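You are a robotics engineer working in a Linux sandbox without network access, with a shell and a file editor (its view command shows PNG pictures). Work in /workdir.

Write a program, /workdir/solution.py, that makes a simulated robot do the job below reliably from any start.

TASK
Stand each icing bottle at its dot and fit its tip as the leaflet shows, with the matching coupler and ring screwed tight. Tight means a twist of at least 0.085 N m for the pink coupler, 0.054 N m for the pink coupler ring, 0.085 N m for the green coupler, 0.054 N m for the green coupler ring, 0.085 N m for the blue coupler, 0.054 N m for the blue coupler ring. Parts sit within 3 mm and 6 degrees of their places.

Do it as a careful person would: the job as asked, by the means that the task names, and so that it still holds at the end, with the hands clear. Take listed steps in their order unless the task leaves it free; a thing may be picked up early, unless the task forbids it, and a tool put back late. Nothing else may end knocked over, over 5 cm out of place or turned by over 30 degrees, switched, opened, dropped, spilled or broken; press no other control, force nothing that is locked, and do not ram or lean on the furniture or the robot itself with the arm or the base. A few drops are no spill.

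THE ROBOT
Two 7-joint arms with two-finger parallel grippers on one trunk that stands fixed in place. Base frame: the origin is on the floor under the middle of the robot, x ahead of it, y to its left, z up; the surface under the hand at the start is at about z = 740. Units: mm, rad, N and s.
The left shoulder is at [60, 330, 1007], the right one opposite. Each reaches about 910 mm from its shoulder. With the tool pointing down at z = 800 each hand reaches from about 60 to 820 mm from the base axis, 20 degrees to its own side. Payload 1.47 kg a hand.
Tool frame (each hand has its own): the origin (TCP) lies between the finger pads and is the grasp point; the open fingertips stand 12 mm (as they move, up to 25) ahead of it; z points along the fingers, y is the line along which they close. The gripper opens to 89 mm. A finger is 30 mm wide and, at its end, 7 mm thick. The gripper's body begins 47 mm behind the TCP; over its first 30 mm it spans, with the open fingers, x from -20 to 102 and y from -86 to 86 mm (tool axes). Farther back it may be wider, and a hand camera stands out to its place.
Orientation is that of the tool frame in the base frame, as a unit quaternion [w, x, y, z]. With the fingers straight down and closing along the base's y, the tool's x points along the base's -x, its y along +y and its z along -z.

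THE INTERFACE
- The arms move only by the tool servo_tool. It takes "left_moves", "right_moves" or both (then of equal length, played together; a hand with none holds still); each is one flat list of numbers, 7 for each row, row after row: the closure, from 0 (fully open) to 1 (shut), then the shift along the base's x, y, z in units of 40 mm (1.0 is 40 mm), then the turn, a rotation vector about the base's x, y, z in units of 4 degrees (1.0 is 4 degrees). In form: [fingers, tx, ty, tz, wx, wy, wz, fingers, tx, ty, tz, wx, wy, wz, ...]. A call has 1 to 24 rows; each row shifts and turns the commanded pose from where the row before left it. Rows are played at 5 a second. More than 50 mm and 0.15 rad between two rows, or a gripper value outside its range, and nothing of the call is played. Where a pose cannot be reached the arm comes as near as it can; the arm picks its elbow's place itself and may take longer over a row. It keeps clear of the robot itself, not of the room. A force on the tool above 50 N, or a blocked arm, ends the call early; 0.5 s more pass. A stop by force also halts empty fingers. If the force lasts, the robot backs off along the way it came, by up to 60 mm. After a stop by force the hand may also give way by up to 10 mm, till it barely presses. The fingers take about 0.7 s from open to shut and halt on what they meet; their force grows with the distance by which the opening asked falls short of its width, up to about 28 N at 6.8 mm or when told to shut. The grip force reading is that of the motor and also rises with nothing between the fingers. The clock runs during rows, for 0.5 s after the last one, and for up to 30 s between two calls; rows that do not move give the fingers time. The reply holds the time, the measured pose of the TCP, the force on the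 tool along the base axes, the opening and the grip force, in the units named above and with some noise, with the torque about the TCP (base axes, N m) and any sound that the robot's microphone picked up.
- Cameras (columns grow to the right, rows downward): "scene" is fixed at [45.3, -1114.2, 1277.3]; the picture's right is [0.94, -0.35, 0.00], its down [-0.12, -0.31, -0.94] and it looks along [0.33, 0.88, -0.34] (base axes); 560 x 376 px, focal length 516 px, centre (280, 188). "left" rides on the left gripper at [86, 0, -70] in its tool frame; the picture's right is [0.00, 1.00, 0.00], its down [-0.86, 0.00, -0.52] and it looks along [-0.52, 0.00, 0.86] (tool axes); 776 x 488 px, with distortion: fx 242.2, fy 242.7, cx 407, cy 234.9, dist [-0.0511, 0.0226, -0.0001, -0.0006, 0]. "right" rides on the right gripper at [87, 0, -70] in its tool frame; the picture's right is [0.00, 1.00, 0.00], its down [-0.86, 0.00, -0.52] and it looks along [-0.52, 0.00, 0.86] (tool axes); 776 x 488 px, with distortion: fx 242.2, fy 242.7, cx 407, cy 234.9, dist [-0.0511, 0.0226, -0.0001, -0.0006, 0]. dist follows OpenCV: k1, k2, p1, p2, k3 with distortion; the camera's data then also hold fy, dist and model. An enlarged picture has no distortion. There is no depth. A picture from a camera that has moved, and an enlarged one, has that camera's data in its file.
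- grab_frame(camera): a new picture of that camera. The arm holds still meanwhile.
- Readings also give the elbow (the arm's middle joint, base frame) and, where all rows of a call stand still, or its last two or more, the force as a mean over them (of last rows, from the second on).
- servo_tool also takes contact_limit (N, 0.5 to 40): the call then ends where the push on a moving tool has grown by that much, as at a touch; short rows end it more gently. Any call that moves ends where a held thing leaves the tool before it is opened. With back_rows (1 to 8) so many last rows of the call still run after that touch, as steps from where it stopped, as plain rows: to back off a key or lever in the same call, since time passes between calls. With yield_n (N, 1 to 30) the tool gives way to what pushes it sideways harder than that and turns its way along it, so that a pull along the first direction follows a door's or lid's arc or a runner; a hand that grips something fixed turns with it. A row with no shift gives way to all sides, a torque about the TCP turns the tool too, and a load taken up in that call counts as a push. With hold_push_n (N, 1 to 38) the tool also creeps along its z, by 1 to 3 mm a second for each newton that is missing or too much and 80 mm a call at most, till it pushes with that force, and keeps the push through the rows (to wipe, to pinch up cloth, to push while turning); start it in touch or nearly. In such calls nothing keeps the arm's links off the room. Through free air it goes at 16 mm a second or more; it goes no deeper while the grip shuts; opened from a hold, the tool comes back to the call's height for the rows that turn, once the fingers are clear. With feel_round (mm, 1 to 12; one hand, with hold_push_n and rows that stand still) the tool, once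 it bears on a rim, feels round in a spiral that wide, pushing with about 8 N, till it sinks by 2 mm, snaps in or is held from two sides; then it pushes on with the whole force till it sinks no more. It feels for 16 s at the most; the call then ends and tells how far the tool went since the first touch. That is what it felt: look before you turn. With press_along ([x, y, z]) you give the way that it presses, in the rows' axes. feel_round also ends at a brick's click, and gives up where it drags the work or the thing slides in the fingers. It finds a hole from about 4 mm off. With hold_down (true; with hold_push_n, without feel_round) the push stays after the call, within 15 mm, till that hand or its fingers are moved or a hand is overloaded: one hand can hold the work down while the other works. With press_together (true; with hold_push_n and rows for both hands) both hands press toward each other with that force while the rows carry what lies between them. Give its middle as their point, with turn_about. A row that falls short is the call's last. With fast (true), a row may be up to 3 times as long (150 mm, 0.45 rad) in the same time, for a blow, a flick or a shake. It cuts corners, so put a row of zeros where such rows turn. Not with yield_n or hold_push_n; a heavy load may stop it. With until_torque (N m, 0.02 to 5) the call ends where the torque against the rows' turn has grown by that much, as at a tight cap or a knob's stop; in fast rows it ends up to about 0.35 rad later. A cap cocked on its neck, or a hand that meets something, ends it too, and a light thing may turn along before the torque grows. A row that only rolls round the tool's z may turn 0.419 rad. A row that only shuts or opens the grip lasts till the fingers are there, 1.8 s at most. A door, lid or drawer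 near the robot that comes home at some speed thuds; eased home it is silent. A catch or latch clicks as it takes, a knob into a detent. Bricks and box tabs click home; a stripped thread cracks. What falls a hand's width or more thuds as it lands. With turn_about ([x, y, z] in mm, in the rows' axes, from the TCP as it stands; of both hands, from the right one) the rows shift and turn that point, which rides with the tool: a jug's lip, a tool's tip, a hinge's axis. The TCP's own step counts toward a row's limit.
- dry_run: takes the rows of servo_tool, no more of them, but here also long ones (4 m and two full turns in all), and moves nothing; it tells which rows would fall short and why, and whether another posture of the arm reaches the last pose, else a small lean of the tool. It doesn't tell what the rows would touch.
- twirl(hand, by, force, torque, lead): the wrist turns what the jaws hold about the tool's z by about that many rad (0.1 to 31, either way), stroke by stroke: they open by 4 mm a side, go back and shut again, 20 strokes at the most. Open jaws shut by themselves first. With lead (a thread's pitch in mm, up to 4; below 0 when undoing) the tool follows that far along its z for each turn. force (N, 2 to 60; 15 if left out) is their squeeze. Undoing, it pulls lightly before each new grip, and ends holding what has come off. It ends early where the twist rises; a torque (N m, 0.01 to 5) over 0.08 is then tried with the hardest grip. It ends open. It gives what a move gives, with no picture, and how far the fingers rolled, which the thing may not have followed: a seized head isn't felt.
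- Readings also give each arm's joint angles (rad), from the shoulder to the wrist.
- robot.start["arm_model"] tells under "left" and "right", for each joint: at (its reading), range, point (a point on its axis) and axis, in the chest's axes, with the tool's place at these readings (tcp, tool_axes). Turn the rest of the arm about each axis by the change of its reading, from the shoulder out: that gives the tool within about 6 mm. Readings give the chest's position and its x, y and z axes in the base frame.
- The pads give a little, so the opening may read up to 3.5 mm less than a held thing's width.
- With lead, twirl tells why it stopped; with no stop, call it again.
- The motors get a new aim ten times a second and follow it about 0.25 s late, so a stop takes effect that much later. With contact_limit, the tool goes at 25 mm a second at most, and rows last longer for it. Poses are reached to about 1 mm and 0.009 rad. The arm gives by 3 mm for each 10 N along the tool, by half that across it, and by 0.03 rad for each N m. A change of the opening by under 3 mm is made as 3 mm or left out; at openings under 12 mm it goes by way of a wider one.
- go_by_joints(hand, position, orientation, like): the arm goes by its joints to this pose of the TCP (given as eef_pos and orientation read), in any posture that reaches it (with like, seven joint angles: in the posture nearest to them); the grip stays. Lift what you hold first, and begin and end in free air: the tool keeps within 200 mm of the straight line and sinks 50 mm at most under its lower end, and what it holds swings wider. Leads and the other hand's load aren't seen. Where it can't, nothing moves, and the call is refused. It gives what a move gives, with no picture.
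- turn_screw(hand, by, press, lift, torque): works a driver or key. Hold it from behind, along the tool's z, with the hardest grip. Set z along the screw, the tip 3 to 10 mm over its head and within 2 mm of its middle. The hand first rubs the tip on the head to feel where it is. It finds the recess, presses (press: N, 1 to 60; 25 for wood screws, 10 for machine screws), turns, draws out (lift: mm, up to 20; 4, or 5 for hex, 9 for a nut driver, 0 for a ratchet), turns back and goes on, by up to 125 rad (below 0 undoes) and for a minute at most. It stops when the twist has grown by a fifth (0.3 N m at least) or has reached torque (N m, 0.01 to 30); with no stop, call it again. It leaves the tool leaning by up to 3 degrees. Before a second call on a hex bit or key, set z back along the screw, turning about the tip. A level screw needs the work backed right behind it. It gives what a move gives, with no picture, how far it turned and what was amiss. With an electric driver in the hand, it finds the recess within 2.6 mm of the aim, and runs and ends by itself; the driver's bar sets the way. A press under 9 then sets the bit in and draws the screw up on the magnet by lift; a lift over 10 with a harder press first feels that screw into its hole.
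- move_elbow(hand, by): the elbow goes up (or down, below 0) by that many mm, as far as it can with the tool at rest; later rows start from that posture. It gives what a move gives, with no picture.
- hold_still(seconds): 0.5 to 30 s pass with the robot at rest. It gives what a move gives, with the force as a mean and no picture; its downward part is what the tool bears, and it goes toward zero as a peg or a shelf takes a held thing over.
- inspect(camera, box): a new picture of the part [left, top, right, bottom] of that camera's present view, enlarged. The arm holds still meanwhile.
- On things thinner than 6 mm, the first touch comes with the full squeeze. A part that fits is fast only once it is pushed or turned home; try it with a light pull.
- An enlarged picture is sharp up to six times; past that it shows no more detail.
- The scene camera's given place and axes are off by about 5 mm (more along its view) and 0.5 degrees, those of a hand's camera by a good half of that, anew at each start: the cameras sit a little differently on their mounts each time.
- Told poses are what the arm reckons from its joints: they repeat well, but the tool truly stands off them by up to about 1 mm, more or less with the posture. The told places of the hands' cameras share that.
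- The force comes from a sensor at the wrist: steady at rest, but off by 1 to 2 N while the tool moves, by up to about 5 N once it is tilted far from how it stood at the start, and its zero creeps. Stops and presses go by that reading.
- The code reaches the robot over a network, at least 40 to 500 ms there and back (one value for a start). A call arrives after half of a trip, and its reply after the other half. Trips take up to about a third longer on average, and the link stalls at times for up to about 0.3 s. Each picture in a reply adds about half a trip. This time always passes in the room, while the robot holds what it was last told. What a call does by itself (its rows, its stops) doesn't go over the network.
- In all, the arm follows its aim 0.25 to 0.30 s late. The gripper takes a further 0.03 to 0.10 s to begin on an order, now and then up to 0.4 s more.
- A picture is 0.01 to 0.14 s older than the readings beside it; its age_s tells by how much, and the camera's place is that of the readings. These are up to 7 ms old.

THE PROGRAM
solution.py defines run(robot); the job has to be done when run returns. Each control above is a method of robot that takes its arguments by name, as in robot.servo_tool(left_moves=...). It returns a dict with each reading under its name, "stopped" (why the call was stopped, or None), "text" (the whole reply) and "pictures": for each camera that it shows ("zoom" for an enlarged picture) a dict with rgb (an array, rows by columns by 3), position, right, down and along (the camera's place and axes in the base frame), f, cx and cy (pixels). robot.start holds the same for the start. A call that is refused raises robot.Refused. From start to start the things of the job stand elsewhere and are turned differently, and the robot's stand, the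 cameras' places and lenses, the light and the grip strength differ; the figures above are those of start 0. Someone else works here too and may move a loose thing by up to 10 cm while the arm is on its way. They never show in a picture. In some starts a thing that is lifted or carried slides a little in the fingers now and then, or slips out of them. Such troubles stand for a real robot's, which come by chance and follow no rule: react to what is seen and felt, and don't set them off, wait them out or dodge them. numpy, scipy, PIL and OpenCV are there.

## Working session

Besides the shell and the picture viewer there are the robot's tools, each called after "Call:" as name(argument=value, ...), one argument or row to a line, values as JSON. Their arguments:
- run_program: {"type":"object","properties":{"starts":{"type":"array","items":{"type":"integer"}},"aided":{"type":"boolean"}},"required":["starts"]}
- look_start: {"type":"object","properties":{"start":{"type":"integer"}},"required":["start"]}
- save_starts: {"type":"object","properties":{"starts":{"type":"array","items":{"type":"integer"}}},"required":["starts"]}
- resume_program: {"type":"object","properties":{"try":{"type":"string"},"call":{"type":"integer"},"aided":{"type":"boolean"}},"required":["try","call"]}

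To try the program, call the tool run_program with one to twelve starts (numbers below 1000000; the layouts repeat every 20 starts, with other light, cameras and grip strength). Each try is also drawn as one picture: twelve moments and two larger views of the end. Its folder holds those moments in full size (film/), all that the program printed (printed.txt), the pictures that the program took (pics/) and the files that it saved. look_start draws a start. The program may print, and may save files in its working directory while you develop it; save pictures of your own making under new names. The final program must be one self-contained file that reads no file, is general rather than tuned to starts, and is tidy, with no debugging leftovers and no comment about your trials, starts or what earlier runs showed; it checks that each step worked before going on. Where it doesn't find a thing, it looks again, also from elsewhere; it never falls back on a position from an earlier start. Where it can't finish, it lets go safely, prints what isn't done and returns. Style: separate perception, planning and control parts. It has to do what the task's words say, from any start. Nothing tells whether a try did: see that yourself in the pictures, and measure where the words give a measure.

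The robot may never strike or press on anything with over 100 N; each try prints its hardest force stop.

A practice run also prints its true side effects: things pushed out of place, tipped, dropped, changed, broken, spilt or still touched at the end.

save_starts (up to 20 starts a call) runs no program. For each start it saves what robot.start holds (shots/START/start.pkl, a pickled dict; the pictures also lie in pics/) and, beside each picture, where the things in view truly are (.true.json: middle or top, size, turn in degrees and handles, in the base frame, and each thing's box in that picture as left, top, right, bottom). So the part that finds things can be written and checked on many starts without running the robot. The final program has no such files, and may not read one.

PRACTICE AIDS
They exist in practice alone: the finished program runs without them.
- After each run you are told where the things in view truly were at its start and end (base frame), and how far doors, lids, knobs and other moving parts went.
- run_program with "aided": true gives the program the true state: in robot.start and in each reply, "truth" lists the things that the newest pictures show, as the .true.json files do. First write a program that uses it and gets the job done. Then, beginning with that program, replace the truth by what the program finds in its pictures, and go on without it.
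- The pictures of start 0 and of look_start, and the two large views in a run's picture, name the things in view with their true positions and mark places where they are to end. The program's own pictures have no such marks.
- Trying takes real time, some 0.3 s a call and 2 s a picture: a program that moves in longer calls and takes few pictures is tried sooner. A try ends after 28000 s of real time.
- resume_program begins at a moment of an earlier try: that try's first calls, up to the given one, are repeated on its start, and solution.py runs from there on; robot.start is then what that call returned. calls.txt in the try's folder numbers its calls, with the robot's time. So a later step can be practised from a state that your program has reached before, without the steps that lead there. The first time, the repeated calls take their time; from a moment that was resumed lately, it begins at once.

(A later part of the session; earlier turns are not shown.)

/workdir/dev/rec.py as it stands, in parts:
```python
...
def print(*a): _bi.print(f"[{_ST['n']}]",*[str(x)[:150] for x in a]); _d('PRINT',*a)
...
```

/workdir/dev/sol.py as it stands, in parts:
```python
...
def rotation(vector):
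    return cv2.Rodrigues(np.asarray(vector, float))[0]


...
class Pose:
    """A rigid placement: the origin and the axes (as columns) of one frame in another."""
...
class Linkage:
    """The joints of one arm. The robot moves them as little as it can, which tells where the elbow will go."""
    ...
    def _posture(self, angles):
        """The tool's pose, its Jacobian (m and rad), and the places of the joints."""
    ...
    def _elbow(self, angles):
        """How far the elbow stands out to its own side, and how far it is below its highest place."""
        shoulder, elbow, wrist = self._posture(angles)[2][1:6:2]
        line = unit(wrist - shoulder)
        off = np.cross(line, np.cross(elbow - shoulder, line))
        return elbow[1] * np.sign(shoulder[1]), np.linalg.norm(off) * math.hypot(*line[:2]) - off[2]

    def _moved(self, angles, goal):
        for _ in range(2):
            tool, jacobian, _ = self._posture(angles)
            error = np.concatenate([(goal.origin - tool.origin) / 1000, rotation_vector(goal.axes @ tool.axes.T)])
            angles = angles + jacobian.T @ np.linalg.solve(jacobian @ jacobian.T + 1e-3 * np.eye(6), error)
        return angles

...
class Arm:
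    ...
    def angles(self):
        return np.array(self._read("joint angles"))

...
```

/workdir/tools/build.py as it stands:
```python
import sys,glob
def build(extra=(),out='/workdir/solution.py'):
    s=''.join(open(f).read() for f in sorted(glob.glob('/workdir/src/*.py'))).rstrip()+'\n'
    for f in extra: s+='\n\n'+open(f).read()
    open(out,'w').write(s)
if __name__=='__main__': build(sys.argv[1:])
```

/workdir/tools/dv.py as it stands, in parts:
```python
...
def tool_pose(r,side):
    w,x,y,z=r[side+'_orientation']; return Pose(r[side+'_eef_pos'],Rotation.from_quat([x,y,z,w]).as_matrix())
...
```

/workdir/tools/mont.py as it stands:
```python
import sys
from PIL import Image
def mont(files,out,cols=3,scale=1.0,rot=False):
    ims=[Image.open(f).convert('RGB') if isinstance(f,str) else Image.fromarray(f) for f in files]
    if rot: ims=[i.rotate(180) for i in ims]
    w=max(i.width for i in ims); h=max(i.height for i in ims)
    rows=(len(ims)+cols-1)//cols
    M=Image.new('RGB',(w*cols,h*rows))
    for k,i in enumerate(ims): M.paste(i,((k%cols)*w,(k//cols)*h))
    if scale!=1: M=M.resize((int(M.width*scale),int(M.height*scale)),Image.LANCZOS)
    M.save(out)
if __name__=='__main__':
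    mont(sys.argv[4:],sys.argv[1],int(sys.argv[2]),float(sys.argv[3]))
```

```bash
cd /workdir && cat dev/steep.py; cat dev/t42.py; grep -n UNWIND runs/042_start617/detail.txt | head; python dev/t42.py runs/042_start617 110 145 left | tail -n +8
```

```text
# ---- development: steep stances near the body with the left hand ----
def _steep(s):
    s.survey(0); rng=np.random.default_rng(int(s.arm.robot.start["pictures"]["scene"]["rgb"].sum())); P=s.planner; arm=s.use('left'); n=0; bad=0
    points=s.scene.fixtures
    while n<28:
        spot=np.array([rng.uniform(290,470),rng.uniform(-60,min(380,s.scene.wall-120)),775.])
        hs=arm.reach.headings(spot); st=Stance(spot,rng.choice(hs),math.radians(rng.choice([45,60,60])))
        end=Stance(spot,st.heading,st.tilt-math.pi/2); first=rng.integers(3); h0=rng.choice(hs)
        if not all(P.effort('left',x,40,points)<math.inf for x in (st,end)): continue
        try:
            arm.opening=40
            s.travel([P.parking('left'),Stance(P.above('left',spot,190),h0),Stance(P.above('left',spot,190),st.heading)][first])
            if not arm.can_follow([st.shifted(UP*100),st,end.shifted(UP*100)]): continue
            n+=1; c=_ST['n']
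            s.travel(st.shifted(UP*130)); q=arm.angles; el=np.array(arm._read('elbow')); s.travel(end.shifted(UP*130))
            _d('STEEP',n,_st(st),q,el,'calls',_ST['n']-c)
        except Trouble as t:
            bad+=1; print('steep',n,_st(st),t)
            try: arm.follow([arm.stance.shifted(UP*20)]); arm._command('move_elbow',hand='left',by=150)
            except Trouble: pass
    print('troubles',bad,'of',n)
Job.run=_steep
import sys; sys.path.insert(0,'/workdir/tools')
from dv import *
d=sys.argv[1]; L=pickle.load(open(d+'/log.pkl','rb')); S=L['start']; side=sys.argv[4]; a,b=int(sys.argv[2]),int(sys.argv[3])
print(np.array(S['arm_model'][side]['range']))
K=Linkage(S['arm_model'][side],S['chest position']); last=S; n=0
for name,k,e in L['log']:
    if isinstance(e,str): continue
    n+=1
    if a<=n<=b and name=='servo_tool' and side+'_moves' in k:
        q=np.array(last[side+'_joint angles']); P=tool_pose(last,side); ys=[]
        for r in np.array(k[side+'_moves']).reshape(-1,7):
            P=Pose(P.origin+r[1:4]*40,rotation(np.radians(r[4:]*4))@P.axes); q=K._moved(q,P); ys.append(round(K._elbow(q)[0]))
        print(n,P.origin,'pred',q,ys,'\n    real',np.array(e[side+'_joint angles']),e[side+'_elbow'][1],(e['stopped'] or '')[:40])
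    if a<=n<=b and name=='go_by_joints': print(n,'gbj',np.array(k['like']),np.array(e[side+'_joint angles']),e[side+'_elbow'][1])
    if 'left_eef_pos' in e and name!='dry_run': last=e
12:[46 102s] UNWIND left [-0.8 -0.5  1.1  2.   0.4  1.4 -0.4] -> [ 0.2 -0.2  0.3  2.   0.1  1.3 -0. ]
35:[108 245s] UNWIND left [-0.8 -0.5  1.1  2.   0.4  1.4 -0.4] -> [ 0.2 -0.2  0.3  2.   0.1  1.3 -0.1]
77:[155 329s] UNWIND left [-2.3  0.2  2.8  2.  -0.1  1.3  0.1] -> [ 0.2 -0.2  0.3  2.   0.   1.3 -0. ]
107:[239 525s] UNWIND left [-2.4  0.2  2.9  2.  -0.1  1.3  0. ] -> [ 0.2 -0.2  0.3  2.   0.   1.3 -0. ]
111 [313.1  15.4 904.2] pred [ 0.4   0.36  0.07  1.98  0.72  1.61 -2.53] [315, 310, 304, 297, 290, 284, 277, 272, 267, 267, 267] 
    real [ 0.39  0.36  0.08  1.98  0.71  1.61 -2.53] 269.0 
112 [313.7  15.8 904.5] pred [ 0.62 -0.15  0.5   2.44 -0.59  0.9  -1.22] [272, 277, 283, 289, 295, 301, 307, 311, 315, 316, 315, 313, 309, 309, 309] 
    real [ 0.59 -0.16  0.52  2.45 -0.58  0.9  -1.23] 309.0 
113 [399.33  50.06 929.8 ] pred [ 0.4  -0.06  0.29  2.22  0.02  0.98 -1.06] [305, 302, 300, 299, 298, 299, 300, 301, 304, 304, 304] 
    real [ 0.4  -0.06  0.29  2.21  0.02  0.99 -1.06] 303.0 
115 gbj [ 0.72 -0.05 -0.03  2.21 -0.    0.99 -1.04] [ 0.67 -0.05  0.02  2.21  0.    0.99 -1.05] 305.9
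116 [399.14  48.78 905.  ] pred [-1.11 -0.83  1.99  1.9  -0.19  1.36  2.06] [310, 314, 319, 323, 328, 332, 335, 336, 336, 333, 326, 316, 304, 290, 276, 263, 249, 233, 215, 193, 169, 145, 122, 102] 
    real [-1.11 -0.82  2.    1.9  -0.2   1.36  2.07] 103.1 
117 [399.   49.2 904.9] pred [-1.12 -0.82  2.    1.9  -0.2   1.36  2.07] [103, 103] 
    real [-1.11 -0.82  2.    1.9  -0.2   1.36  2.06] 103.0 
118 gbj [-1.8  -0.46  2.85  1.86 -0.67  1.57  2.44] [-1.66 -0.48  2.69  1.87 -0.62  1.54  2.41] 156.1
119 [399.14  48.78 905.  ] pred [-1.99  0.02  2.47  2.31  0.65  0.93  1.2 ] [176, 197, 217, 236, 254, 271, 285, 297, 306, 312, 315, 316, 313, 313, 313] 
    real [-1.72  0.03  2.19  2.31  0.64  0.93  1.2 ] 315.2 
120 gbj [-3.1   0.02  3.57  2.31  0.67  0.95  1.18] [-2.04  0.02  2.51  2.31  0.65  0.94  1.19] 312.1
121 gbj [-2.46  0.02  2.94  2.31  0.66  0.94  1.19] [-2.04  0.02  2.51  2.31  0.65  0.94  1.19] 312.1
122 [397.63  97.8  922.55] pred [-2.08  0.1   2.48  2.29  0.42  1.07  1.13] [323, 334, 334, 334] 
    real [-2.04  0.09  2.45  2.29  0.42  1.07  1.12] 333.9 
123 gbj [-2.58  0.07  2.97  2.28  0.47  1.09  1.09] [-2.29  0.08  2.69  2.29  0.45  1.08  1.1 ] 327.1
124 [396.05 146.2  940.  ] pred [-2.32  0.16  2.67  2.28  0.26  1.18  0.99] [337, 346, 346, 346] 
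    real [-2.28  0.16  2.63  2.28  0.26  1.17  1.  ] 347.9 
125 gbj [-3.03  0.14  3.35  2.27  0.36  1.2   0.91] [-2.59  0.14  2.92  2.27  0.3   1.18  0.96] 335.0
126 gbj [-2.91  0.14  3.23  2.27  0.34  1.2   0.93] [-2.49  0.15  2.83  2.28  0.29  1.18  0.97] 338.9
127 [394.75 194.65 957.45] pred [-2.52  0.23  2.81  2.28  0.13  1.25  0.82] [346, 355, 355, 355] 
    real [-2.32  0.25  2.62  2.28  0.09  1.24  0.87] 368.0 
128 gbj [-3.07  0.22  3.32  2.28  0.24  1.27  0.72] [-2.59  0.22  2.88  2.28  0.15  1.25  0.81] 350.3
129 [392.9 243.1 975. ] pred [-2.62  0.32  2.85  2.31  0.01  1.28  0.62] [358, 366, 366, 366] 
    real [-2.5   0.33  2.74  2.31 -0.01  1.28  0.68] 375.0 stopped in row 4 (left hand): the arm wa
130 [393.7 237.3 992.2] pred [-2.5   0.34  2.75  2.26 -0.01  1.34  0.69] [377, 377, 377] 
    real [-2.59  0.32  2.83  2.29  0.02  1.3   0.65] 367.0 stopped in row 2 (left hand): the arm wa
131 gbj [-3.02  0.3   3.22  2.29  0.13  1.31  0.55] [-2.5   0.33  2.75  2.29 -0.01  1.3   0.68] 374.9
132 gbj [-3.04  0.3   3.23  2.29  0.13  1.31  0.54] [-2.6   0.31  2.83  2.29  0.01  1.3   0.65] 366.0
133 gbj [-3.03  0.3   3.22  2.29  0.12  1.31  0.54] [-2.5   0.32  2.74  2.29 -0.01  1.3   0.67] 374.0
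134 [404.09 211.16 993.6 ] pred [-2.44  0.29  2.78  2.23 -0.04  1.31  0.54] [372, 369, 369, 369] 
    real [-2.42  0.32  2.71  2.26 -0.04  1.31  0.64] 376.1 stopped in row 3 (left hand): the arm wa
135 [ 399.   227.2 1004.4] pred [-2.42  0.33  2.72  2.22 -0.04  1.36  0.64] [379, 379, 379] 
    real [-2.52  0.31  2.81  2.24 -0.01  1.33  0.61] 368.1 stopped in row 3 (left hand): the arm wa
136 gbj [-2.96  0.29  3.19  2.24  0.1   1.34  0.5 ] [-2.53  0.3   2.81  2.24 -0.01  1.33  0.61] 367.1
137 gbj [-2.96  0.29  3.2   2.24  0.09  1.33  0.5 ] [-2.53  0.3   2.8   2.24 -0.02  1.32  0.6 ] 367.2
138 gbj [-2.96  0.28  3.19  2.24  0.09  1.33  0.5 ] [-2.4   0.31  2.69  2.24 -0.05  1.32  0.63] 377.1
139 [ 409.49  203.71 1003.98] pred [-2.35  0.29  2.72  2.19 -0.06  1.33  0.51] [376, 372, 372, 372] 
    real [-2.48  0.3   2.76  2.24 -0.04  1.32  0.61] 371.1 stopped in row 2 (left hand): the arm wa
140 [ 403.6  232.1 1010.6] pred [-2.48  0.32  2.76  2.2  -0.03  1.37  0.61] [374, 374, 374] 
    real [-2.56  0.3   2.83  2.21 -0.01  1.36  0.59] 366.0 stopped in row 3 (left hand): the arm wa
141 gbj [-2.99  0.29  3.22  2.2   0.09  1.36  0.49] [-2.44  0.32  2.73  2.21 -0.04  1.36  0.62] 375.9
142 gbj [-2.99  0.29  3.21  2.21  0.09  1.36  0.49] [-2.52  0.3   2.79  2.21 -0.03  1.36  0.6 ] 367.8
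143 gbj [-3.07  0.29  3.28  2.2   0.1   1.36  0.47] [-2.54  0.3   2.79  2.21 -0.03  1.35  0.59] 366.9
144 [ 411.89  207.26 1013.  ] pred [-2.48  0.28  2.83  2.16 -0.04  1.35  0.47] [366, 363, 363, 363] 
    real [-2.33  0.3   2.7   2.17 -0.07  1.35  0.51] 375.0 
145 gbj [-2.99  0.27  3.28  2.17  0.08  1.35  0.37] [-2.6   0.27  2.94  2.17 -0.01  1.35  0.45] 354.0
```

```bash
cd /workdir && cat > /tmp/w.py <<'E'
import sys,glob,pickle,numpy as np
sys.path.insert(0,'/workdir/tools')
for d in sorted(glob.glob('runs/040_*')+glob.glob('runs/042_*')):
    L=pickle.load(open(d+'/log.pkl','rb'))
    out=[]
    for side in ('left','right'):
        q=np.array([e[side+'_joint angles'] for n,k,e in L['log'] if not isinstance(e,str) and side+'_joint angles' in e])
        df=np.abs(q[:,0]-q[:,2]); mx=np.abs(q[:,[0,2]]).max(1)
        out.append(f"{side} start {df[0]:.2f} n {len(q)} >3.7: {(df>3.7).sum()} old: {(mx>2.2).sum()} old&!new {((mx>2.2)&(df<=3.7)).sum()}")
    print(d,*out,sep=' | ')
E
python /tmp/w.py
```

```text
runs/040_start615 | left start 0.92 n 251 >3.7: 0 old: 0 old&!new 0 | right start 0.56 n 251 >3.7: 0 old: 0 old&!new 0
runs/040_start617 | left start 0.72 n 477 >3.7: 112 old: 115 old&!new 3 | right start 1.73 n 477 >3.7: 0 old: 0 old&!new 0
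runs/040_start622 | left start 0.95 n 241 >3.7: 33 old: 17 old&!new 0 | right start 3.93 n 241 >3.7: 74 old: 64 old&!new 0
runs/040_start623 | left start 0.93 n 229 >3.7: 0 old: 0 old&!new 0 | right start 0.30 n 229 >3.7: 0 old: 0 old&!new 0
runs/040_start640 | left start 2.13 n 227 >3.7: 0 old: 0 old&!new 0 | right start 0.35 n 227 >3.7: 0 old: 0 old&!new 0
runs/040_start641 | left start 1.24 n 253 >3.7: 0 old: 0 old&!new 0 | right start 0.17 n 253 >3.7: 0 old: 0 old&!new 0
runs/040_start644 | left start 1.78 n 228 >3.7: 0 old: 0 old&!new 0 | right start 0.40 n 228 >3.7: 0 old: 0 old&!new 0
runs/040_start645 | left start 0.92 n 237 >3.7: 0 old: 0 old&!new 0 | right start 1.59 n 237 >3.7: 0 old: 0 old&!new 0
runs/040_start646 | left start 0.63 n 230 >3.7: 0 old: 0 old&!new 0 | right start 0.08 n 230 >3.7: 0 old: 0 old&!new 0
runs/040_start647 | left start 1.95 n 226 >3.7: 0 old: 0 old&!new 0 | right start 0.17 n 226 >3.7: 0 old: 0 old&!new 0
runs/040_start649 | left start 0.43 n 229 >3.7: 0 old: 0 old&!new 0 | right start 0.15 n 229 >3.7: 0 old: 0 old&!new 0
runs/040_start650 | left start 1.72 n 235 >3.7: 0 old: 0 old&!new 0 | right start 0.26 n 235 >3.7: 0 old: 0 old&!new 0
runs/042_start602 | left start 0.93 n 185 >3.7: 28 old: 28 old&!new 0 | right start 0.07 n 185 >3.7: 0 old: 0 old&!new 0
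runs/042_start617 | left start 0.72 n 204 >3.7: 60 old: 57 old&!new 0 | right start 1.73 n 204 >3.7: 0 old: 0 old&!new 0
runs/042_start649 | left start 0.43 n 181 >3.7: 5 old: 5 old&!new 0 | right start 0.15 n 181 >3.7: 0 old: 0 old&!new 0
```

```bash
cd /workdir && grep -n UNWIND runs/040_start617/detail.txt runs/040_start622/detail.txt; cat > /tmp/w2.py <<'E'
import sys,glob,pickle,numpy as np
np.set_printoptions(precision=2,suppress=True,linewidth=200)
L=pickle.load(open(sys.argv[1]+'/log.pkl','rb')); side=sys.argv[2]; n=0; prev=False
for name,k,e in L['log']:
    if isinstance(e,str): continue
    n+=1
    if side+'_joint angles' not in e: continue
    q=np.array(e[side+'_joint angles']); w=abs(q[0]-q[2])>3.7
    if w!=prev or (w and name in('go_by_joints','move_elbow')): print(n,name,w,q,np.array(e[side+'_eef_pos']),e[side+'_elbow'][1], round(e[side+'_width']))
    prev=w
E
python /tmp/w2.py runs/040_start617 left; echo;  python /tmp/w2.py runs/040_start622 left; echo; python /tmp/w2.py runs/040_start622 right
```

```text
runs/040_start617/detail.txt:104:[184 335s] UNWIND left [-2.3  0.2  2.8  2.  -0.1  1.3  0.1] -> [ 0.2 -0.2  0.3  2.   0.1  1.3 -0. ]
runs/040_start617/detail.txt:119:[209 370s] UNWIND left [-2.4  0.2  2.9  2.  -0.1  1.3  0. ] -> [ 0.2 -0.2  0.3  2.   0.   1.3 -0. ]
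runs/040_start617/detail.txt:138:[247 427s] UNWIND left [-2.4  0.2  2.9  2.  -0.   1.3  0. ] -> [ 0.2 -0.2  0.2  2.   0.1  1.3 -0.1]
runs/040_start617/detail.txt:155:[276 466s] UNWIND left [-2.4  0.2  2.9  2.  -0.   1.3  0. ] -> [ 0.2 -0.2  0.2  2.   0.1  1.3 -0. ]
runs/040_start617/detail.txt:174:[314 524s] UNWIND left [-2.3  0.2  2.8  2.  -0.1  1.3  0.1] -> [ 0.2 -0.2  0.2  2.   0.1  1.3 -0. ]
runs/040_start617/detail.txt:191:[343 563s] UNWIND left [-2.4  0.2  2.9  2.  -0.   1.3  0. ] -> [ 0.2 -0.2  0.3  2.   0.   1.3 -0. ]
runs/040_start622/detail.txt:26:[83 139s] UNWIND left [-1.  -0.7  1.1  2.   0.6  1.5 -0.5] -> [ 0.2 -0.2  0.3  2.   0.1  1.3 -0. ]
runs/040_start622/detail.txt:36:[111 185s] UNWIND right [ 2.2  0.7 -2.   2.   0.6  1.5 -0.5] -> [ 0.2 -0.2  0.2  2.   0.1  1.3 -0. ]
165 go_by_joints True [-1.43 -0.35  2.68  2.14 -0.76  1.36  2.46] [337.6  25.6 877.8] 184.1 62
171 go_by_joints True [-2.15  0.06  2.94  2.4  -0.02  0.81  1.6 ] [348.1  37.5 874.3] 308.1 62
172 go_by_joints True [-2.15  0.06  2.94  2.4  -0.02  0.81  1.6 ] [348.1  37.4 874.1] 308.1 62
174 go_by_joints True [-2.28  0.18  2.93  2.26 -0.04  1.06  0.82] [390.7  82.  957.5] 338.8 62
175 go_by_joints True [-2.18  0.19  2.84  2.26 -0.06  1.06  0.83] [390.8  82.  957.8] 343.1 62
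177 go_by_joints True [-2.27  0.2   2.89  2.2  -0.06  1.13  0.57] [404.3  97.  985.1] 345.0 62
179 go_by_joints True [-2.31  0.2   2.88  2.12 -0.05  1.22  0.3 ] [ 419.3  111.7 1012.4] 345.9 62
181 go_by_joints True [-2.29  0.19  2.81  2.02 -0.06  1.3   0.06] [ 432.5  126.5 1040.2] 347.0 62
183 move_elbow True [-2.29  0.19  2.81  2.02 -0.06  1.3   0.06] [ 432.5  126.5 1040.2] 347.0 62
184 go_by_joints False [ 0.21 -0.19  0.26  2.03  0.05  1.3  -0.04] [ 432.5  126.7 1039.9] 318.1 62
190 go_by_joints True [-1.44 -0.34  2.69  2.15 -0.77  1.36  2.47] [337.6  27.3 877.8] 186.0 62
196 go_by_joints True [-2.12  0.07  2.92  2.4  -0.02  0.81  1.6 ] [347.   37.9 874.6] 310.1 62
197 go_by_joints True [-2.12  0.07  2.91  2.4  -0.02  0.81  1.6 ] [347.3  37.6 874.8] 310.1 62
199 go_by_joints True [-2.27  0.18  2.93  2.26 -0.04  1.06  0.83] [389.5  82.8 957.6] 340.1 62
200 go_by_joints True [-2.18  0.19  2.84  2.26 -0.07  1.06  0.84] [389.5  82.8 957.8] 343.9 62
202 go_by_joints True [-2.29  0.2   2.9   2.2  -0.05  1.14  0.57] [403.5  97.3 984.2] 344.1 62
204 go_by_joints True [-2.35  0.2   2.92  2.12 -0.05  1.22  0.3 ] [ 418.3  111.6 1013. ] 344.1 62
206 go_by_joints True [-2.37  0.19  2.89  2.03 -0.05  1.29  0.04] [ 432.7  126.8 1039.6] 344.0 62
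208 move_elbow True [-2.37  0.19  2.89  2.03 -0.05  1.29  0.04] [ 432.9  127.3 1039.6] 344.0 62
209 go_by_joints False [ 0.23 -0.2   0.25  2.04  0.05  1.29 -0.04] [ 432.8  127.2 1039.4] 318.9 62
224 go_by_joints True [-1.44 -0.35  2.69  2.15 -0.77  1.36  2.47] [337.   26.6 877.6] 184.2 62
230 go_by_joints True [-1.98  0.07  2.77  2.4  -0.03  0.81  1.61] [347.8  37.6 874.3] 311.2 62
231 go_by_joints True [-1.98  0.07  2.77  2.4  -0.03  0.81  1.61] [347.9  37.5 874.4] 311.2 62
233 go_by_joints True [-1.97  0.12  2.72  2.37 -0.07  0.89  1.37] [361.5  52.6 901.4] 327.9 62
235 go_by_joints True [-2.09  0.16  2.8   2.32 -0.06  0.98  1.11] [376.3  67.1 929.5] 337.0 62
237 go_by_joints True [-2.28  0.18  2.94  2.26 -0.04  1.06  0.82] [389.8  82.2 957.4] 339.1 62
238 go_by_joints True [-2.19  0.19  2.84  2.26 -0.06  1.06  0.84] [389.9  82.2 957.6] 342.9 62
240 go_by_joints True [-2.32  0.19  2.93  2.19 -0.04  1.15  0.56] [403.8  96.5 985.2] 342.1 62
242 go_by_joints True [-2.35  0.2   2.92  2.11 -0.04  1.22  0.3 ] [ 418.6  112.  1012.8] 342.9 62
244 go_by_joints True [-2.37  0.19  2.89  2.03 -0.04  1.3   0.04] [ 432.7  127.  1040.9] 342.8 62
246 move_elbow True [-2.37  0.19  2.9   2.03 -0.05  1.3   0.04] [ 432.7  126.9 1039.3] 342.8 62
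247 go_by_joints False [ 0.23 -0.19  0.25  2.03  0.05  1.29 -0.05] [ 432.3  126.6 1039.4] 319.2 62
253 go_by_joints True [-1.44 -0.34  2.68  2.15 -0.77  1.35  2.46] [337.9  27.  877.5] 184.8 62
259 go_by_joints True [-1.94  0.07  2.74  2.4  -0.04  0.81  1.61] [347.6  37.6 874.1] 311.0 62
260 go_by_joints True [-1.94  0.07  2.74  2.4  -0.04  0.81  1.61] [347.7  37.6 874.2] 311.0 62
262 go_by_joints True [-1.9   0.13  2.66  2.37 -0.08  0.89  1.39] [362.   52.2 901.5] 330.0 62
264 go_by_joints True [-2.15  0.16  2.86  2.32 -0.06  0.97  1.1 ] [375.6  67.5 929.5] 336.1 62
266 go_by_joints True [-2.24  0.18  2.9   2.26 -0.06  1.06  0.83] [390.1  82.5 957.9] 341.0 62
267 go_by_joints True [-2.14  0.19  2.81  2.26 -0.07  1.06  0.85] [390.1  82.5 957.9] 345.0 62
269 go_by_joints True [-2.32  0.2   2.93  2.19 -0.04  1.14  0.56] [404.4  96.9 985.7] 341.9 62
271 go_by_joints True [-2.29  0.2   2.86  2.12 -0.06  1.22  0.31] [ 418.4  112.  1011.8] 347.0 62
273 go_by_joints True [-2.4   0.19  2.92  2.03 -0.04  1.29  0.04] [ 432.7  126.  1040. ] 342.0 62
275 move_elbow True [-2.4   0.19  2.92  2.03 -0.04  1.29  0.04] [ 433.   126.5 1040. ] 342.0 62
276 go_by_joints False [ 0.23 -0.19  0.25  2.03  0.05  1.3  -0.04] [ 432.6  126.9 1040.2] 318.9 62
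291 go_by_joints True [-1.42 -0.35  2.68  2.14 -0.76  1.36  2.46] [336.9  27.1 878.3] 183.9 62
297 go_by_joints True [-1.97  0.07  2.77  2.4  -0.04  0.8   1.62] [348.1  37.6 875. ] 312.1 62
298 go_by_joints True [-1.97  0.07  2.77  2.4  -0.04  0.8   1.62] [348.1  37.7 875. ] 312.1 62
300 go_by_joints True [-1.85  0.13  2.61  2.36 -0.09  0.9   1.39] [362.3  52.3 902.6] 331.1 62
302 go_by_joints True [-2.19  0.16  2.89  2.32 -0.04  0.98  1.09] [376.4  67.9 930. ] 334.0 62
304 go_by_joints True [-2.21  0.18  2.87  2.26 -0.06  1.06  0.84] [390.9  81.9 957.6] 341.0 62
305 go_by_joints True [-2.21  0.18  2.87  2.26 -0.06  1.06  0.84] [390.9  81.8 957.8] 341.9 62
307 go_by_joints True [-2.27  0.2   2.89  2.2  -0.05  1.14  0.58] [404.5  96.9 984.2] 344.0 62
309 go_by_joints True [-2.32  0.2   2.88  2.12 -0.05  1.22  0.3 ] [ 418.9  111.8 1012.9] 346.1 62
311 go_by_joints True [-2.29  0.19  2.82  2.02 -0.06  1.3   0.06] [ 432.5  126.6 1040.1] 346.1 62
313 move_elbow True [-2.29  0.19  2.82  2.02 -0.06  1.3   0.06] [ 432.5  126.6 1040.1] 346.1 62
314 go_by_joints False [ 0.23 -0.18  0.25  2.02  0.05  1.31 -0.04] [ 432.6  126.4 1039.8] 317.9 62
320 go_by_joints True [-1.43 -0.34  2.68  2.15 -0.76  1.36  2.47] [336.2  27.9 879.5] 185.3 62
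326 go_by_joints True [-2.    0.06  2.79  2.4  -0.03  0.81  1.61] [348.6  36.9 874.3] 309.0 62
327 go_by_joints True [-1.99  0.06  2.79  2.4  -0.03  0.81  1.61] [348.7  36.9 874.4] 309.9 62
329 go_by_joints True [-1.86  0.13  2.61  2.37 -0.09  0.89  1.39] [362.2  51.9 901.6] 331.0 62
331 go_by_joints True [-2.2   0.15  2.9   2.32 -0.04  0.97  1.09] [376.2  67.4 929.9] 332.9 62
333 go_by_joints True [-2.28  0.18  2.94  2.26 -0.04  1.06  0.82] [390.7  81.4 956.8] 338.2 62
334 go_by_joints True [-2.18  0.18  2.84  2.26 -0.06  1.06  0.84] [390.8  81.6 957. ] 341.9 62
336 go_by_joints True [-2.33  0.19  2.94  2.19 -0.04  1.14  0.56] [404.7  96.  984.9] 341.0 62
338 go_by_joints True [-2.29  0.2   2.86  2.12 -0.06  1.22  0.31] [ 418.9  111.6 1012.2] 346.1 62
340 go_by_joints True [-2.37  0.19  2.9   2.03 -0.05  1.3   0.04] [ 432.   126.2 1039.9] 343.1 62
342 move_elbow True [-2.37  0.19  2.9   2.03 -0.05  1.3   0.04] [ 433.1  125.7 1040.1] 343.0 62
343 go_by_joints False [ 0.23 -0.19  0.25  2.02  0.05  1.3  -0.04] [ 432.9  125.5 1040.5] 318.0 62

34 servo_tool True [-2.71 -0.98  2.67  1.01  0.89  0.92 -1.05] [813.5 127.6 890. ] 237.1 62
80 go_by_joints True [-2.23 -1.03  2.35  1.03  1.22  1.27 -1.57] [ 648.8 -115.   882.7] 139.2 56
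81 servo_tool False [-1.   -0.69  1.13  1.99  0.61  1.5  -0.52] [ 432.4  126.1 1039.9] 162.9 62

1 go_by_joints True [ 2.   -0.17 -1.94  1.86 -0.17  1.23 -3.03] [ 556.  -337.2 1002.8] -371.9 89
2 go_by_joints True [ 2.03 -0.15 -1.98  1.86 -0.15  1.22 -3.05] [ 555.7 -336.8 1002.8] -367.2 89
5 servo_tool False [ 1.87  0.61 -1.62  2.08  0.67  1.19 -1.91] [ 480.  -130.   929.3] -155.0 89
8 servo_tool True [ 1.97  0.57 -1.86  2.37  0.64  1.05 -0.96] [ 450.  -249.9  900.5] -175.1 89
12 go_by_joints True [ 2.08  0.39 -1.93  2.08  0.38  1.23  0.16] [ 480.  -200.7  990.1] -225.0 89
15 go_by_joints True [ 2.13  0.38 -2.14  2.31  0.36  1.07  1.12] [ 459.7 -299.1  940.5] -236.9 89
19 go_by_joints True [ 1.9   0.54 -2.8   2.39  0.18  1.27 -0.99] [ 285.6 -570.7 1009.9] -220.9 89
33 go_by_joints True [ 1.9   0.54 -2.79  2.39  0.18  1.27 -0.99] [ 285.6 -570.8 1009.9] -220.9 89
80 go_by_joints True [ 1.9   0.54 -2.79  2.39  0.19  1.27 -0.99] [ 285.6 -570.8 1009.9] -220.9 89
82 move_elbow True [ 1.9   0.54 -2.79  2.39  0.19  1.27 -0.99] [ 285.7 -570.7 1009.9] -220.9 89
83 go_by_joints True [ 1.9   0.54 -2.79  2.39  0.19  1.27 -0.99] [ 285.7 -570.8 1009.9] -220.9 89
110 move_elbow True [ 2.68  0.29 -2.29  2.02  0.23  1.32 -0.19] [ 433.  -126.9 1039.2] -271.9 54
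111 go_by_joints False [ 0.23 -0.19  0.25  2.03  0.05  1.29 -0.04] [ 432.6 -126.9 1039. ] -318.9 54
```

```bash
cd /workdir && python - <<'E'
import sys; sys.path.insert(0,'/workdir/tools'); from ed import sub
sub('50','return max(abs(self.angles[[0, 2]])) > 2.2','return max(abs(self.angles[[0, 2]])) > 1.95')
E
python tools/build.py dev/rec.py dev/steep.py
```

```text
(no output)
```

Call:
run_program(
  starts=[617,637],
  aided=true,
)

```text
start 617: the program ran to its end; ended at 454 s after 191 calls; force stops 0; side effects: none; picture: runs/043_start617/film.png
truly, at the start (base frame, mm): icing bottle stand middle [497.0, -135.0, 758.0], turned -90.0 degrees; pink icing bottle middle [690.0, 70.0, 787.0], turned -116.0 degrees; gold star tip middle [545.0, -509.0, 757.0], turned -3.0 degrees; green icing bottle middle [543.0, 148.0, 787.0], turned 10.0 degrees; copper leaf tip middle [490.0, -332.0, 757.0], turned 25.0 degrees; blue icing bottle middle [452.0, 80.0, 787.0], turned -90.0 degrees; steel round tip middle [567.0, -400.0, 757.0], turned 113.0 degrees; pink coupler middle [335.0, -68.0, 757.0], turned 95.0 degrees; pink coupler ring middle [383.0, -263.0, 746.0], turned 14.0 degrees; green coupler middle [309.0, 139.0, 757.0], turned 117.0 degrees; green coupler ring middle [417.0, -412.0, 746.0], turned -24.0 degrees; blue coupler middle [300.0, 242.0, 757.0], turned 155.0 degrees; blue coupler ring middle [324.0, -235.0, 746.0], turned -115.0 degrees; icing bottle leaflet middle [721.0, -206.0, 873.0], turned -83.0 degrees
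truly, at the end (base frame, mm): icing bottle stand middle [497.0, -135.0, 758.0], turned -90.0 degrees; pink icing bottle middle [690.0, 70.0, 787.0], turned -116.0 degrees; gold star tip middle [545.0, -509.0, 757.0], turned -3.0 degrees; green icing bottle middle [543.0, 148.0, 787.0], turned 10.0 degrees; copper leaf tip middle [490.0, -332.0, 757.0], turned 25.0 degrees; blue icing bottle middle [452.0, 80.0, 787.0], turned -90.0 degrees; steel round tip middle [567.0, -400.0, 757.0], turned 113.0 degrees; pink coupler middle [335.0, -68.0, 757.0], turned 95.0 degrees; pink coupler ring middle [383.0, -263.0, 746.0], turned 14.0 degrees; green coupler middle [309.0, 139.0, 757.0], turned 117.0 degrees; green coupler ring middle [417.0, -412.0, 746.0], turned -24.0 degrees; blue coupler middle [300.0, 242.0, 757.0], turned 155.0 degrees; blue coupler ring middle [324.0, -235.0, 746.0], turned -115.0 degrees; letter a type middle [382.0, -835.0, 749.0], turned -5.0 degrees; letter o type middle [452.0, -825.0, 749.0], turned -70.0 degrees; icing bottle leaflet middle [721.0, -206.0, 873.0], turned -83.0 degrees
[50] steep 4 [301.7 -24.9 775. ] h64 t60 stopped in row 1 (left hand): the arm was blocked (forearm on something outside); the commanded pose is now the measured one
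[191] troubles 1 of 28
[191] Not done: pink bottle, green bottle, blue bottle, pink coupler, green coupler, blue coupler, gold tip, copper tip, steel tip, pink ring, green ring, b
calls 191 time 454

start 637: the program ran to its end; ended at 586 s after 229 calls; force stops 0; side effects: none; picture: runs/043_start637/film.png
truly, at the start (base frame, mm): icing bottle stand middle [497.0, -135.0, 758.0], turned -90.0 degrees; pink icing bottle middle [690.0, 70.0, 787.0], turned -116.0 degrees; gold star tip middle [545.0, -509.0, 757.0], turned -3.0 degrees; green icing bottle middle [543.0, 149.0, 787.0], turned 10.0 degrees; copper leaf tip middle [490.0, -332.0, 757.0], turned 25.0 degrees; blue icing bottle middle [452.0, 80.0, 787.0], turned -90.0 degrees; steel round tip middle [567.0, -400.0, 757.0], turned 113.0 degrees; pink coupler middle [336.0, -68.0, 757.0], turned 95.0 degrees; pink coupler ring middle [383.0, -262.0, 746.0], turned 14.0 degrees; green coupler middle [309.0, 139.0, 757.0], turned 117.0 degrees; green coupler ring middle [417.0, -411.0, 746.0], turned -24.0 degrees; blue coupler middle [299.0, 242.0, 757.0], turned 155.0 degrees; blue coupler ring middle [324.0, -235.0, 746.0], turned -115.0 degrees; icing bottle leaflet middle [721.0, -205.0, 873.0], turned -83.0 degrees
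truly, at the end (base frame, mm): icing bottle stand middle [497.0, -135.0, 758.0], turned -90.0 degrees; pink icing bottle middle [690.0, 70.0, 787.0], turned -116.0 degrees; gold star tip middle [545.0, -509.0, 757.0], turned -3.0 degrees; green icing bottle middle [543.0, 149.0, 787.0], turned 10.0 degrees; copper leaf tip middle [490.0, -332.0, 757.0], turned 25.0 degrees; blue icing bottle middle [452.0, 80.0, 787.0], turned -90.0 degrees; steel round tip middle [567.0, -400.0, 757.0], turned 113.0 degrees; pink coupler middle [336.0, -68.0, 757.0], turned 95.0 degrees; pink coupler ring middle [383.0, -262.0, 746.0], turned 14.0 degrees; green coupler middle [309.0, 139.0, 757.0], turned 117.0 degrees; green coupler ring middle [417.0, -411.0, 746.0], turned -24.0 degrees; blue coupler middle [299.0, 242.0, 757.0], turned 155.0 degrees; blue coupler ring middle [324.0, -235.0, 746.0], turned -115.0 degrees; letter a type middle [382.0, -835.0, 749.0], turned -5.0 degrees; letter o type middle [452.0, -825.0, 749.0], turned -70.0 degrees
[229] troubles 0 of 28
[229] Not done: pink bottle, green bottle, blue bottle, pink coupler, green coupler, blue coupler, gold tip, copper tip, steel tip, pink ring, green ring, b
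calls 229 time 586
```

```bash
cd /workdir && python dev/t42.py runs/043_start617 36 54 left | tail -n +8; grep -n "UNWIND\|STEEP" runs/043_start617/detail.txt | head -12
```

```text
36 [322.8  28.9 905.3] pred [ 0.22 -0.23  0.85  2.47 -0.47  0.85 -1.31] [296, 296, 296, 297, 299, 301, 304, 306, 307, 307, 306, 303, 299, 299, 299] 
    real [ 0.16 -0.25  0.91  2.47 -0.45  0.84 -1.32] 296.0 
37 [ 389.39  339.04 1009.8 ] pred [-0.46 -0.54  0.36  2.38  0.18  1.28 -0.2 ] [296, 297, 297, 297, 297, 297, 297, 297, 296, 296, 295, 294, 292, 290, 288, 286, 283, 280, 277, 273, 269, 265, 265, 265] 
    real [-0.45 -0.55  0.35  2.39  0.18  1.28 -0.21] 264.9 
39 gbj [-0.04 -0.51  0.01  2.39  0.    1.26 -0.03] [-0.03 -0.51  0.01  2.39  0.    1.26 -0.03] 327.0
40 [395.97 222.4  975.4 ] pred [-0.   -0.68  0.39  2.67  0.06  0.82  0.57] [324, 321, 317, 310, 310, 310] 
    real [-0.   -0.68  0.39  2.67  0.07  0.82  0.57] 310.2 
41 [402.37 105.4  940.5 ] pred [-0.36 -0.65  1.17  2.55 -0.12  0.68  1.4 ] [298, 280, 256, 228, 228, 228] 
    real [-0.37 -0.65  1.18  2.54 -0.12  0.69  1.41] 226.0 
42 gbj [-0.22 -0.48  1.04  2.53 -0.4   0.74  1.62] [-0.22 -0.48  1.04  2.53 -0.4   0.73  1.62] 261.1
43 [410.31 -11.39 905.  ] pred [-1.05 -0.77  2.03  1.94 -0.37  1.14  2.02] [237, 202, 156, 116, 116, 116] 
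    real [-1.02 -0.81  1.99  1.94 -0.32  1.13  1.98] 112.1 
44 [ 432.86  126.83 1040.2 ] pred [ 0.23 -0.19  0.24  2.03  0.05  1.3  -0.04] [143, 179, 219, 256, 275, 289, 302, 312, 319, 322, 323, 321, 319, 319, 319] 
    real [ 0.22 -0.2   0.26  2.03  0.05  1.3  -0.04] 318.9 
46 gbj [ 0.   -0.    0.    2.03  0.    1.3  -0.  ] [ 0.22 -0.2   0.26  2.03  0.05  1.3  -0.04] 318.9
47 [410.31 -11.39 905.  ] pred [0.25 0.22 0.34 2.01 0.5  1.08 1.1 ] [313, 309, 304, 300, 296, 293, 291, 289, 288, 287, 286, 286, 286] 
    real [0.26 0.23 0.33 2.01 0.5  1.09 1.1 ] 285.1 
48 [ 390.34  339.79 1010.  ] pred [ 0.02 -0.51 -0.04  2.39 -0.02  1.25 -0.01] [292, 299, 305, 311, 316, 320, 324, 327, 330, 332, 334, 334, 334] 
    real [ 0.03 -0.51 -0.04  2.39 -0.02  1.26 -0.01] 335.0 
50 [301.07 -25.68 904.5 ] pred [-0.92 -1.04  1.91  1.71  0.06  1.59  2.01] [333, 330, 326, 319, 308, 291, 267, 238, 204, 166, 128, 93, 93, 93] 
    real [ 0.27 -0.53 -0.25  2.39 -0.13  1.26  0.1 ] 370.0 stopped in row 1 (left hand): the arm wa
51 [ 388.8  338.9 1029.1] pred [ 0.28 -0.53 -0.24  2.34 -0.12  1.32  0.09] [370, 370, 370] 
    real [ 0.27 -0.53 -0.24  2.34 -0.13  1.32  0.09] 369.9 
53 gbj [-0.05 -0.51  0.01  2.34  0.01  1.32 -0.04] [-0.05 -0.51  0.02  2.34  0.01  1.31 -0.04] 324.1
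54 [395.75 -46.27 930.  ] pred [ 0.15  0.2   0.73  1.97 -0.15  1.03  1.68] [323, 321, 319, 316, 313, 310, 307, 303, 299, 295, 290, 281, 281, 281] 
    real [ 0.18  0.19  0.7   1.97 -0.14  1.04  1.67] 278.9 
5:[32 69s] STEEP 1 [325.6  88.4 775. ] h-132 t60 [ 0.1  0.1  0.1  2.3  0.8  1.5 -2.5] [ 141.2  315.9 1293.1] calls 3
6:[36 78s] STEEP 2 [322.9  29.6 775. ] h-154 t60 [ 0.1  0.4  0.4  2.   0.7  1.6 -2.5] [ 205.  297. 1265.] calls 2
10:[46 98s] UNWIND left [ 0.2 -0.2  0.3  2.   0.1  1.3 -0. ] -> [ 0.2 -0.2  0.3  2.   0.1  1.3 -0. ]
11:[47 101s] STEEP 3 [410.3 -11.4 775. ] h46 t60 [-1.  -0.8  2.   1.9 -0.3  1.1  2. ] [ -16.9  112.1 1194. ] calls 9
15:[57 119s] STEEP 5 [395.7 -46.3 775. ] h42 t60 [ 0.8  0.5  0.5  1.8 -1.1  1.7  2.5] [ 172.   176.  1235.9] calls 2
17:[62 132s] STEEP 6 [398.4  81.2 775. ] h-126 t60 [ 0.2  0.3  0.   2.1  0.9  1.5 -2.5] [ 183.  309. 1277.] calls 3
23:[74 151s] STEEP 7 [308.4  92.9 775. ] h-179 t60 [ 0.3  0.4  0.1  1.9  0.4  1.8 -2.7] [ 213.  272. 1256.] calls 3
26:[82 171s] UNWIND left [ 0.1 -0.2  0.4  2.   0.1  1.3 -0.1] -> [ 0.2 -0.2  0.3  2.   0.1  1.3 -0. ]
27:[83 176s] STEEP 8 [395.6  38.5 775. ] h94 t60 [-1.4 -1.1  2.   1.4  0.1  1.9  2.1] [  72.9   56.  1123.1] calls 6
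28:[87 185s] STEEP 9 [464.9 224.7 775. ] h120 t60 [ 0.2  0.7  0.4  1.5 -0.6  2.   2.8] [ 269.9  257.8 1206.1] calls 2
29:[92 200s] STEEP 10 [454.3 107.3 775. ] h-119 t60 [-0.1  0.3  0.2  2.   0.9  1.4 -2.4] [ 206.9  335.1 1266.1] calls 2
30:[97 214s] STEEP 11 [366.4  89.7 775. ] h82 t60 [ 0.5  0.5  0.6  1.8 -0.7  1.9  2.8] [ 201.1  212.  1240.8] calls 2
```

```bash
cd /workdir && cat > dev/t43.py <<'E'
import sys,glob; sys.path.insert(0,'/workdir/tools')
from dv import *
rows=[]
for d in sorted(sum((glob.glob(g) for g in sys.argv[1:]),[])):
    try: L=pickle.load(open(d+'/log.pkl','rb')); S=L['start']
    except Exception: continue
    for side in ('left','right'):
        K=Linkage(S['arm_model'][side],S['chest position']); last=S; n=0
        for name,k,e in L['log']:
            if isinstance(e,str): continue
            n+=1
            if name=='servo_tool' and side+'_moves' in k and len(k[side+'_moves'])>14:
                q=np.array(last[side+'_joint angles']); P=tool_pose(last,side); E=[];sg=[]
                for r in np.array(k[side+'_moves']).reshape(-1,7):
                    P=Pose(P.origin+r[1:4]*40,rotation(np.radians(r[4:]*4))@P.axes); q=K._moved(q,P); E.append(K._posture(q)[2][3]); sg.append(K._elbow(q)[1])
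                E=np.array(E); s=1 if side=='left' else -1
                dev=(e[side+'_elbow'][1]-E[-1,1])*s
                i=np.argmin(np.hypot(E[:,0],E[:,1]))
                rows.append((np.hypot(*E[i,:2]),max(sg),dev,d[5:],side,n,E[i],bool(e['stopped'])))
            if 'left_eef_pos' in e and name!='dry_run': last=e
rows.sort(key=lambda r:r[0])
for r in rows:
    if r[0]<150 or r[2]>25: print('%4.0f sag %4.0f dev %4.0f'%r[:3],*r[3:])
print(len(rows))
E
python dev/t43.py 'runs/04[0-3]_*' | tail -n 90
```

```text
  82 sag   59 dev   -0 043_start637 left 123 [  19.63   79.5  1162.58] False
  82 sag   67 dev   -0 043_start617 left 80 [  47.46   67.47 1146.54] False
  88 sag   71 dev    0 041_start617 left 486 [  17.07   86.24 1172.22] False
  88 sag   68 dev   -1 043_start637 left 31 [  -0.89   88.04 1169.29] False
  89 sag   63 dev   -3 042_start617 left 75 [  44.32   76.89 1162.7 ] False
  90 sag   58 dev   -4 043_start617 left 128 [  33.23   83.74 1171.91] False
  90 sag   66 dev   -2 042_start617 left 76 [  61.74   65.84 1143.98] False
  90 sag   61 dev   -4 043_start617 left 79 [  45.52   77.99 1164.58] False
  92 sag   47 dev   -2 043_start637 left 196 [  10.39   90.92 1177.19] False
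  93 sag   51 dev   27 042_start649 left 137 [ -25.79   89.65 1160.08] False
  93 sag   45 dev   27 041_start649 left 137 [ -19.01   91.49 1166.48] False
  99 sag   56 dev   -4 041_start617 left 553 [  67.48   72.85 1156.55] False
 101 sag   43 dev   -1 042_start649 left 169 [  31.98   95.6  1188.17] False
 102 sag   59 dev   -1 043_start617 left 129 [  14.    100.72 1191.06] False
 102 sag   58 dev    1 042_start617 left 116 [   0.3   101.7  1188.34] False
 102 sag   57 dev   -1 041_start617 left 474 [   1.44  102.35 1189.52] False
 103 sag   75 dev   -1 043_start637 left 223 [ -29.24   99.27 1172.5 ] False
 106 sag   62 dev   -4 041_start617 left 525 [  36.57   99.07 1193.23] False
 106 sag   52 dev   -5 043_start617 left 120 [   6.91  105.45 1194.95] False
 107 sag   45 dev   30 042_start617 left 52 [ -21.97  104.48 1183.06] False
 107 sag   60 dev   -3 042_start617 left 189 [  39.61   99.4  1194.  ] False
 107 sag   90 dev    1 041_start602 left 292 [  66.65   83.81 1174.13] False
 108 sag   84 dev   -3 041_start602 left 291 [  47.04   96.72 1191.39] False
 108 sag   60 dev   -2 043_start637 left 129 [  40.91  100.21 1195.16] False
 109 sag   82 dev   -3 042_start617 left 40 [ -42.1   100.03 1165.95] False
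 109 sag   54 dev    0 040_start617 left 359 [ -41.52  100.72 1167.31] False
 110 sag   87 dev   -1 042_start602 left 163 [  68.04   86.05 1177.32] False
 110 sag   84 dev  277 043_start617 left 50 [ -59.07   92.61 1141.33] True
 110 sag   66 dev   -0 041_start617 left 756 [  18.17  108.82 1201.66] False
 110 sag   48 dev   -1 043_start637 left 197 [  -5.55  110.29 1196.77] False
 111 sag   57 dev   -3 043_start617 left 172 [  41.77  102.39 1197.84] False
 111 sag   54 dev   -0 040_start617 left 358 [ -42.31  102.32 1169.08] False
 114 sag   77 dev   -6 042_start602 left 162 [  51.36  102.02 1198.14] False
 116 sag   49 dev   -3 043_start617 left 43 [  -8.4   115.59 1201.73] False
 116 sag   61 dev   -0 041_start617 left 526 [  27.1   112.7  1207.65] False
 117 sag   57 dev   -4 043_start637 left 61 [  -2.89  116.47 1204.57] False
 117 sag   62 dev   -1 041_start602 left 89 [  64.19   97.23 1192.43] False
 118 sag   72 dev   -2 043_start637 left 224 [ -30.86  113.59 1190.04] False
 119 sag   43 dev   -6 041_start617 left 43 [  -1.27  118.81 1207.54] False
 122 sag   55 dev   -1 043_start637 left 130 [  36.77  115.91 1212.42] False
 122 sag   58 dev    0 042_start602 left 122 [ -30.91  118.02 1195.1 ] False
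 122 sag   52 dev    2 040_start617 left 362 [ -42.64  114.54 1184.82] False
 122 sag   48 dev    0 042_start617 left 191 [  51.38  111.02 1208.33] False
 123 sag   55 dev   -4 043_start617 left 173 [  33.26  118.03 1214.16] False
 123 sag   57 dev    0 041_start602 left 137 [ -30.65  118.83 1196.14] False
 124 sag   47 dev   -0 043_start637 left 63 [   7.76  124.01 1215.37] False
 125 sag   35 dev   -7 042_start617 left 219 [  87.2    88.93 1179.32] False
 125 sag   41 dev   -5 042_start649 left 200 [   1.41  124.67 1214.3 ] False
 126 sag   39 dev   -3 041_start649 left 270 [   3.88  125.81 1216.09] False
 127 sag   45 dev   -7 043_start637 left 147 [ -16.28  125.47 1209.33] False
 127 sag   62 dev   -6 042_start649 left 72 [ -10.82  126.27 1212.05] False
 127 sag   45 dev    0 043_start637 left 96 [ 101.88   75.62 1155.7 ] False
 127 sag   44 dev   -0 042_start617 left 42 [  -1.97  126.89 1215.52] False
 127 sag   55 dev   -1 042_start602 left 121 [ -29.92  123.91 1202.  ] False
 128 sag   54 dev   -1 041_start602 left 136 [ -28.51  124.55 1203.31] False
 128 sag   42 dev   -0 041_start617 left 44 [   1.21  128.44 1217.93] False
 129 sag   81 dev   -4 042_start649 left 115 [ -46.19  120.14 1189.36] False
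 129 sag   39 dev   -5 042_start649 left 113 [   5.48  128.99 1219.57] False
 129 sag   52 dev   -0 043_start617 left 122 [  -8.44  128.87 1215.41] False
 130 sag   78 dev   -5 041_start649 left 115 [ -44.9   122.04 1192.26] False
 131 sag   40 dev   -4 041_start649 left 113 [   3.9   130.54 1220.62] False
 131 sag   52 dev    0 040_start617 left 357 [ -45.12  122.6  1192.79] False
 133 sag   58 dev   -7 041_start617 left 529 [ -11.04  132.28 1217.8 ] False
 135 sag   35 dev    0 042_start649 left 201 [  12.46  133.94 1225.78] False
 135 sag   54 dev   -5 043_start617 left 176 [  -5.11  134.58 1221.82] False
 137 sag   62 dev    1 041_start602 left 90 [ 106.26   86.26 1171.42] False
 138 sag   65 dev    1 042_start617 left 72 [  18.16  136.75 1229.43] False
 138 sag   33 dev   -2 041_start649 left 271 [  15.8   137.21 1229.36] False
 139 sag   38 dev   -5 041_start602 left 69 [  -7.2   138.44 1224.65] False
 139 sag   46 dev   -4 041_start602 left 281 [ -14.89  137.86 1221.61] False
 139 sag   64 dev    1 043_start617 left 76 [  15.84  138.02 1230.08] False
 140 sag   36 dev   -4 042_start602 left 59 [  -4.75  139.45 1226.28] False
 140 sag   78 dev    1 042_start617 left 71 [  10.01  139.72 1230.31] False
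 141 sag   41 dev   -3 042_start617 left 192 [  46.57  132.76 1229.44] False
 144 sag   46 dev    0 043_start617 left 44 [ -16.87  143.09 1225.48] False
 144 sag   75 dev   -2 043_start617 left 75 [   7.85  143.95 1233.36] False
 144 sag   41 dev   -2 042_start649 left 74 [  13.74  143.55 1234.29] False
 146 sag   86 dev   -1 042_start602 left 164 [ 106.3    99.72 1189.79] False
 146 sag   85 dev   -3 041_start602 left 293 [ 105.26  101.02 1191.67] False
 146 sag   72 dev    1 040_start622 right 10 [  59.28 -133.72 1230.81] False
 147 sag   79 dev   -1 040_start645 right 12 [  71.52 -128.49 1225.72] False
 147 sag   42 dev   -5 041_start602 left 88 [  42.03  140.98 1236.2 ] False
 147 sag   35 dev   -1 041_start602 left 70 [  -1.14  147.23 1233.8 ] False
 148 sag   58 dev   -2 041_start617 left 530 [ -18.8   146.51 1227.68] False
 149 sag   60 dev    1 043_start637 left 90 [  28.25  146.23 1238.93] False
 149 sag   33 dev   -3 042_start602 left 60 [   2.47  149.26 1236.36] False
 150 sag   49 dev   -0 040_start617 left 160 [ -46.05  142.35 1212.25] False
 150 sag   46 dev    0 040_start617 left 353 [ -43.09  143.67 1214.94] False
 340 sag   70 dev   73 041_start649 left 261 [-159.12  300.97 1206.44] True
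4001
```

```bash
cd /workdir && python - <<'E'
import sys; sys.path.insert(0,'/workdir/tools'); from ed import sub
sub('40','''    SAG = 90.0   # an elbow that sinks farther nears the trunk, and the robot then swings it out by itself
''','''    SAG, INNER = 90.0, 120.0   # an elbow farther down or in nears the trunk, and the robot swings it out by itself
''')
sub('40','''    LOCK = 0.2   # with''','''    LOCK = 0.2                 # with''')
sub('40','''        return max(out - room, (sag - self.SAG) / 8, 100 * (self.LOCK - freedom))''','''        return max(out - room, (self.INNER - out) / 8, (sag - self.SAG) / 8, 100 * (self.LOCK - freedom))''')
E
python tools/build.py dev/rec.py dev/steep.py
```

```text
(no output)
```

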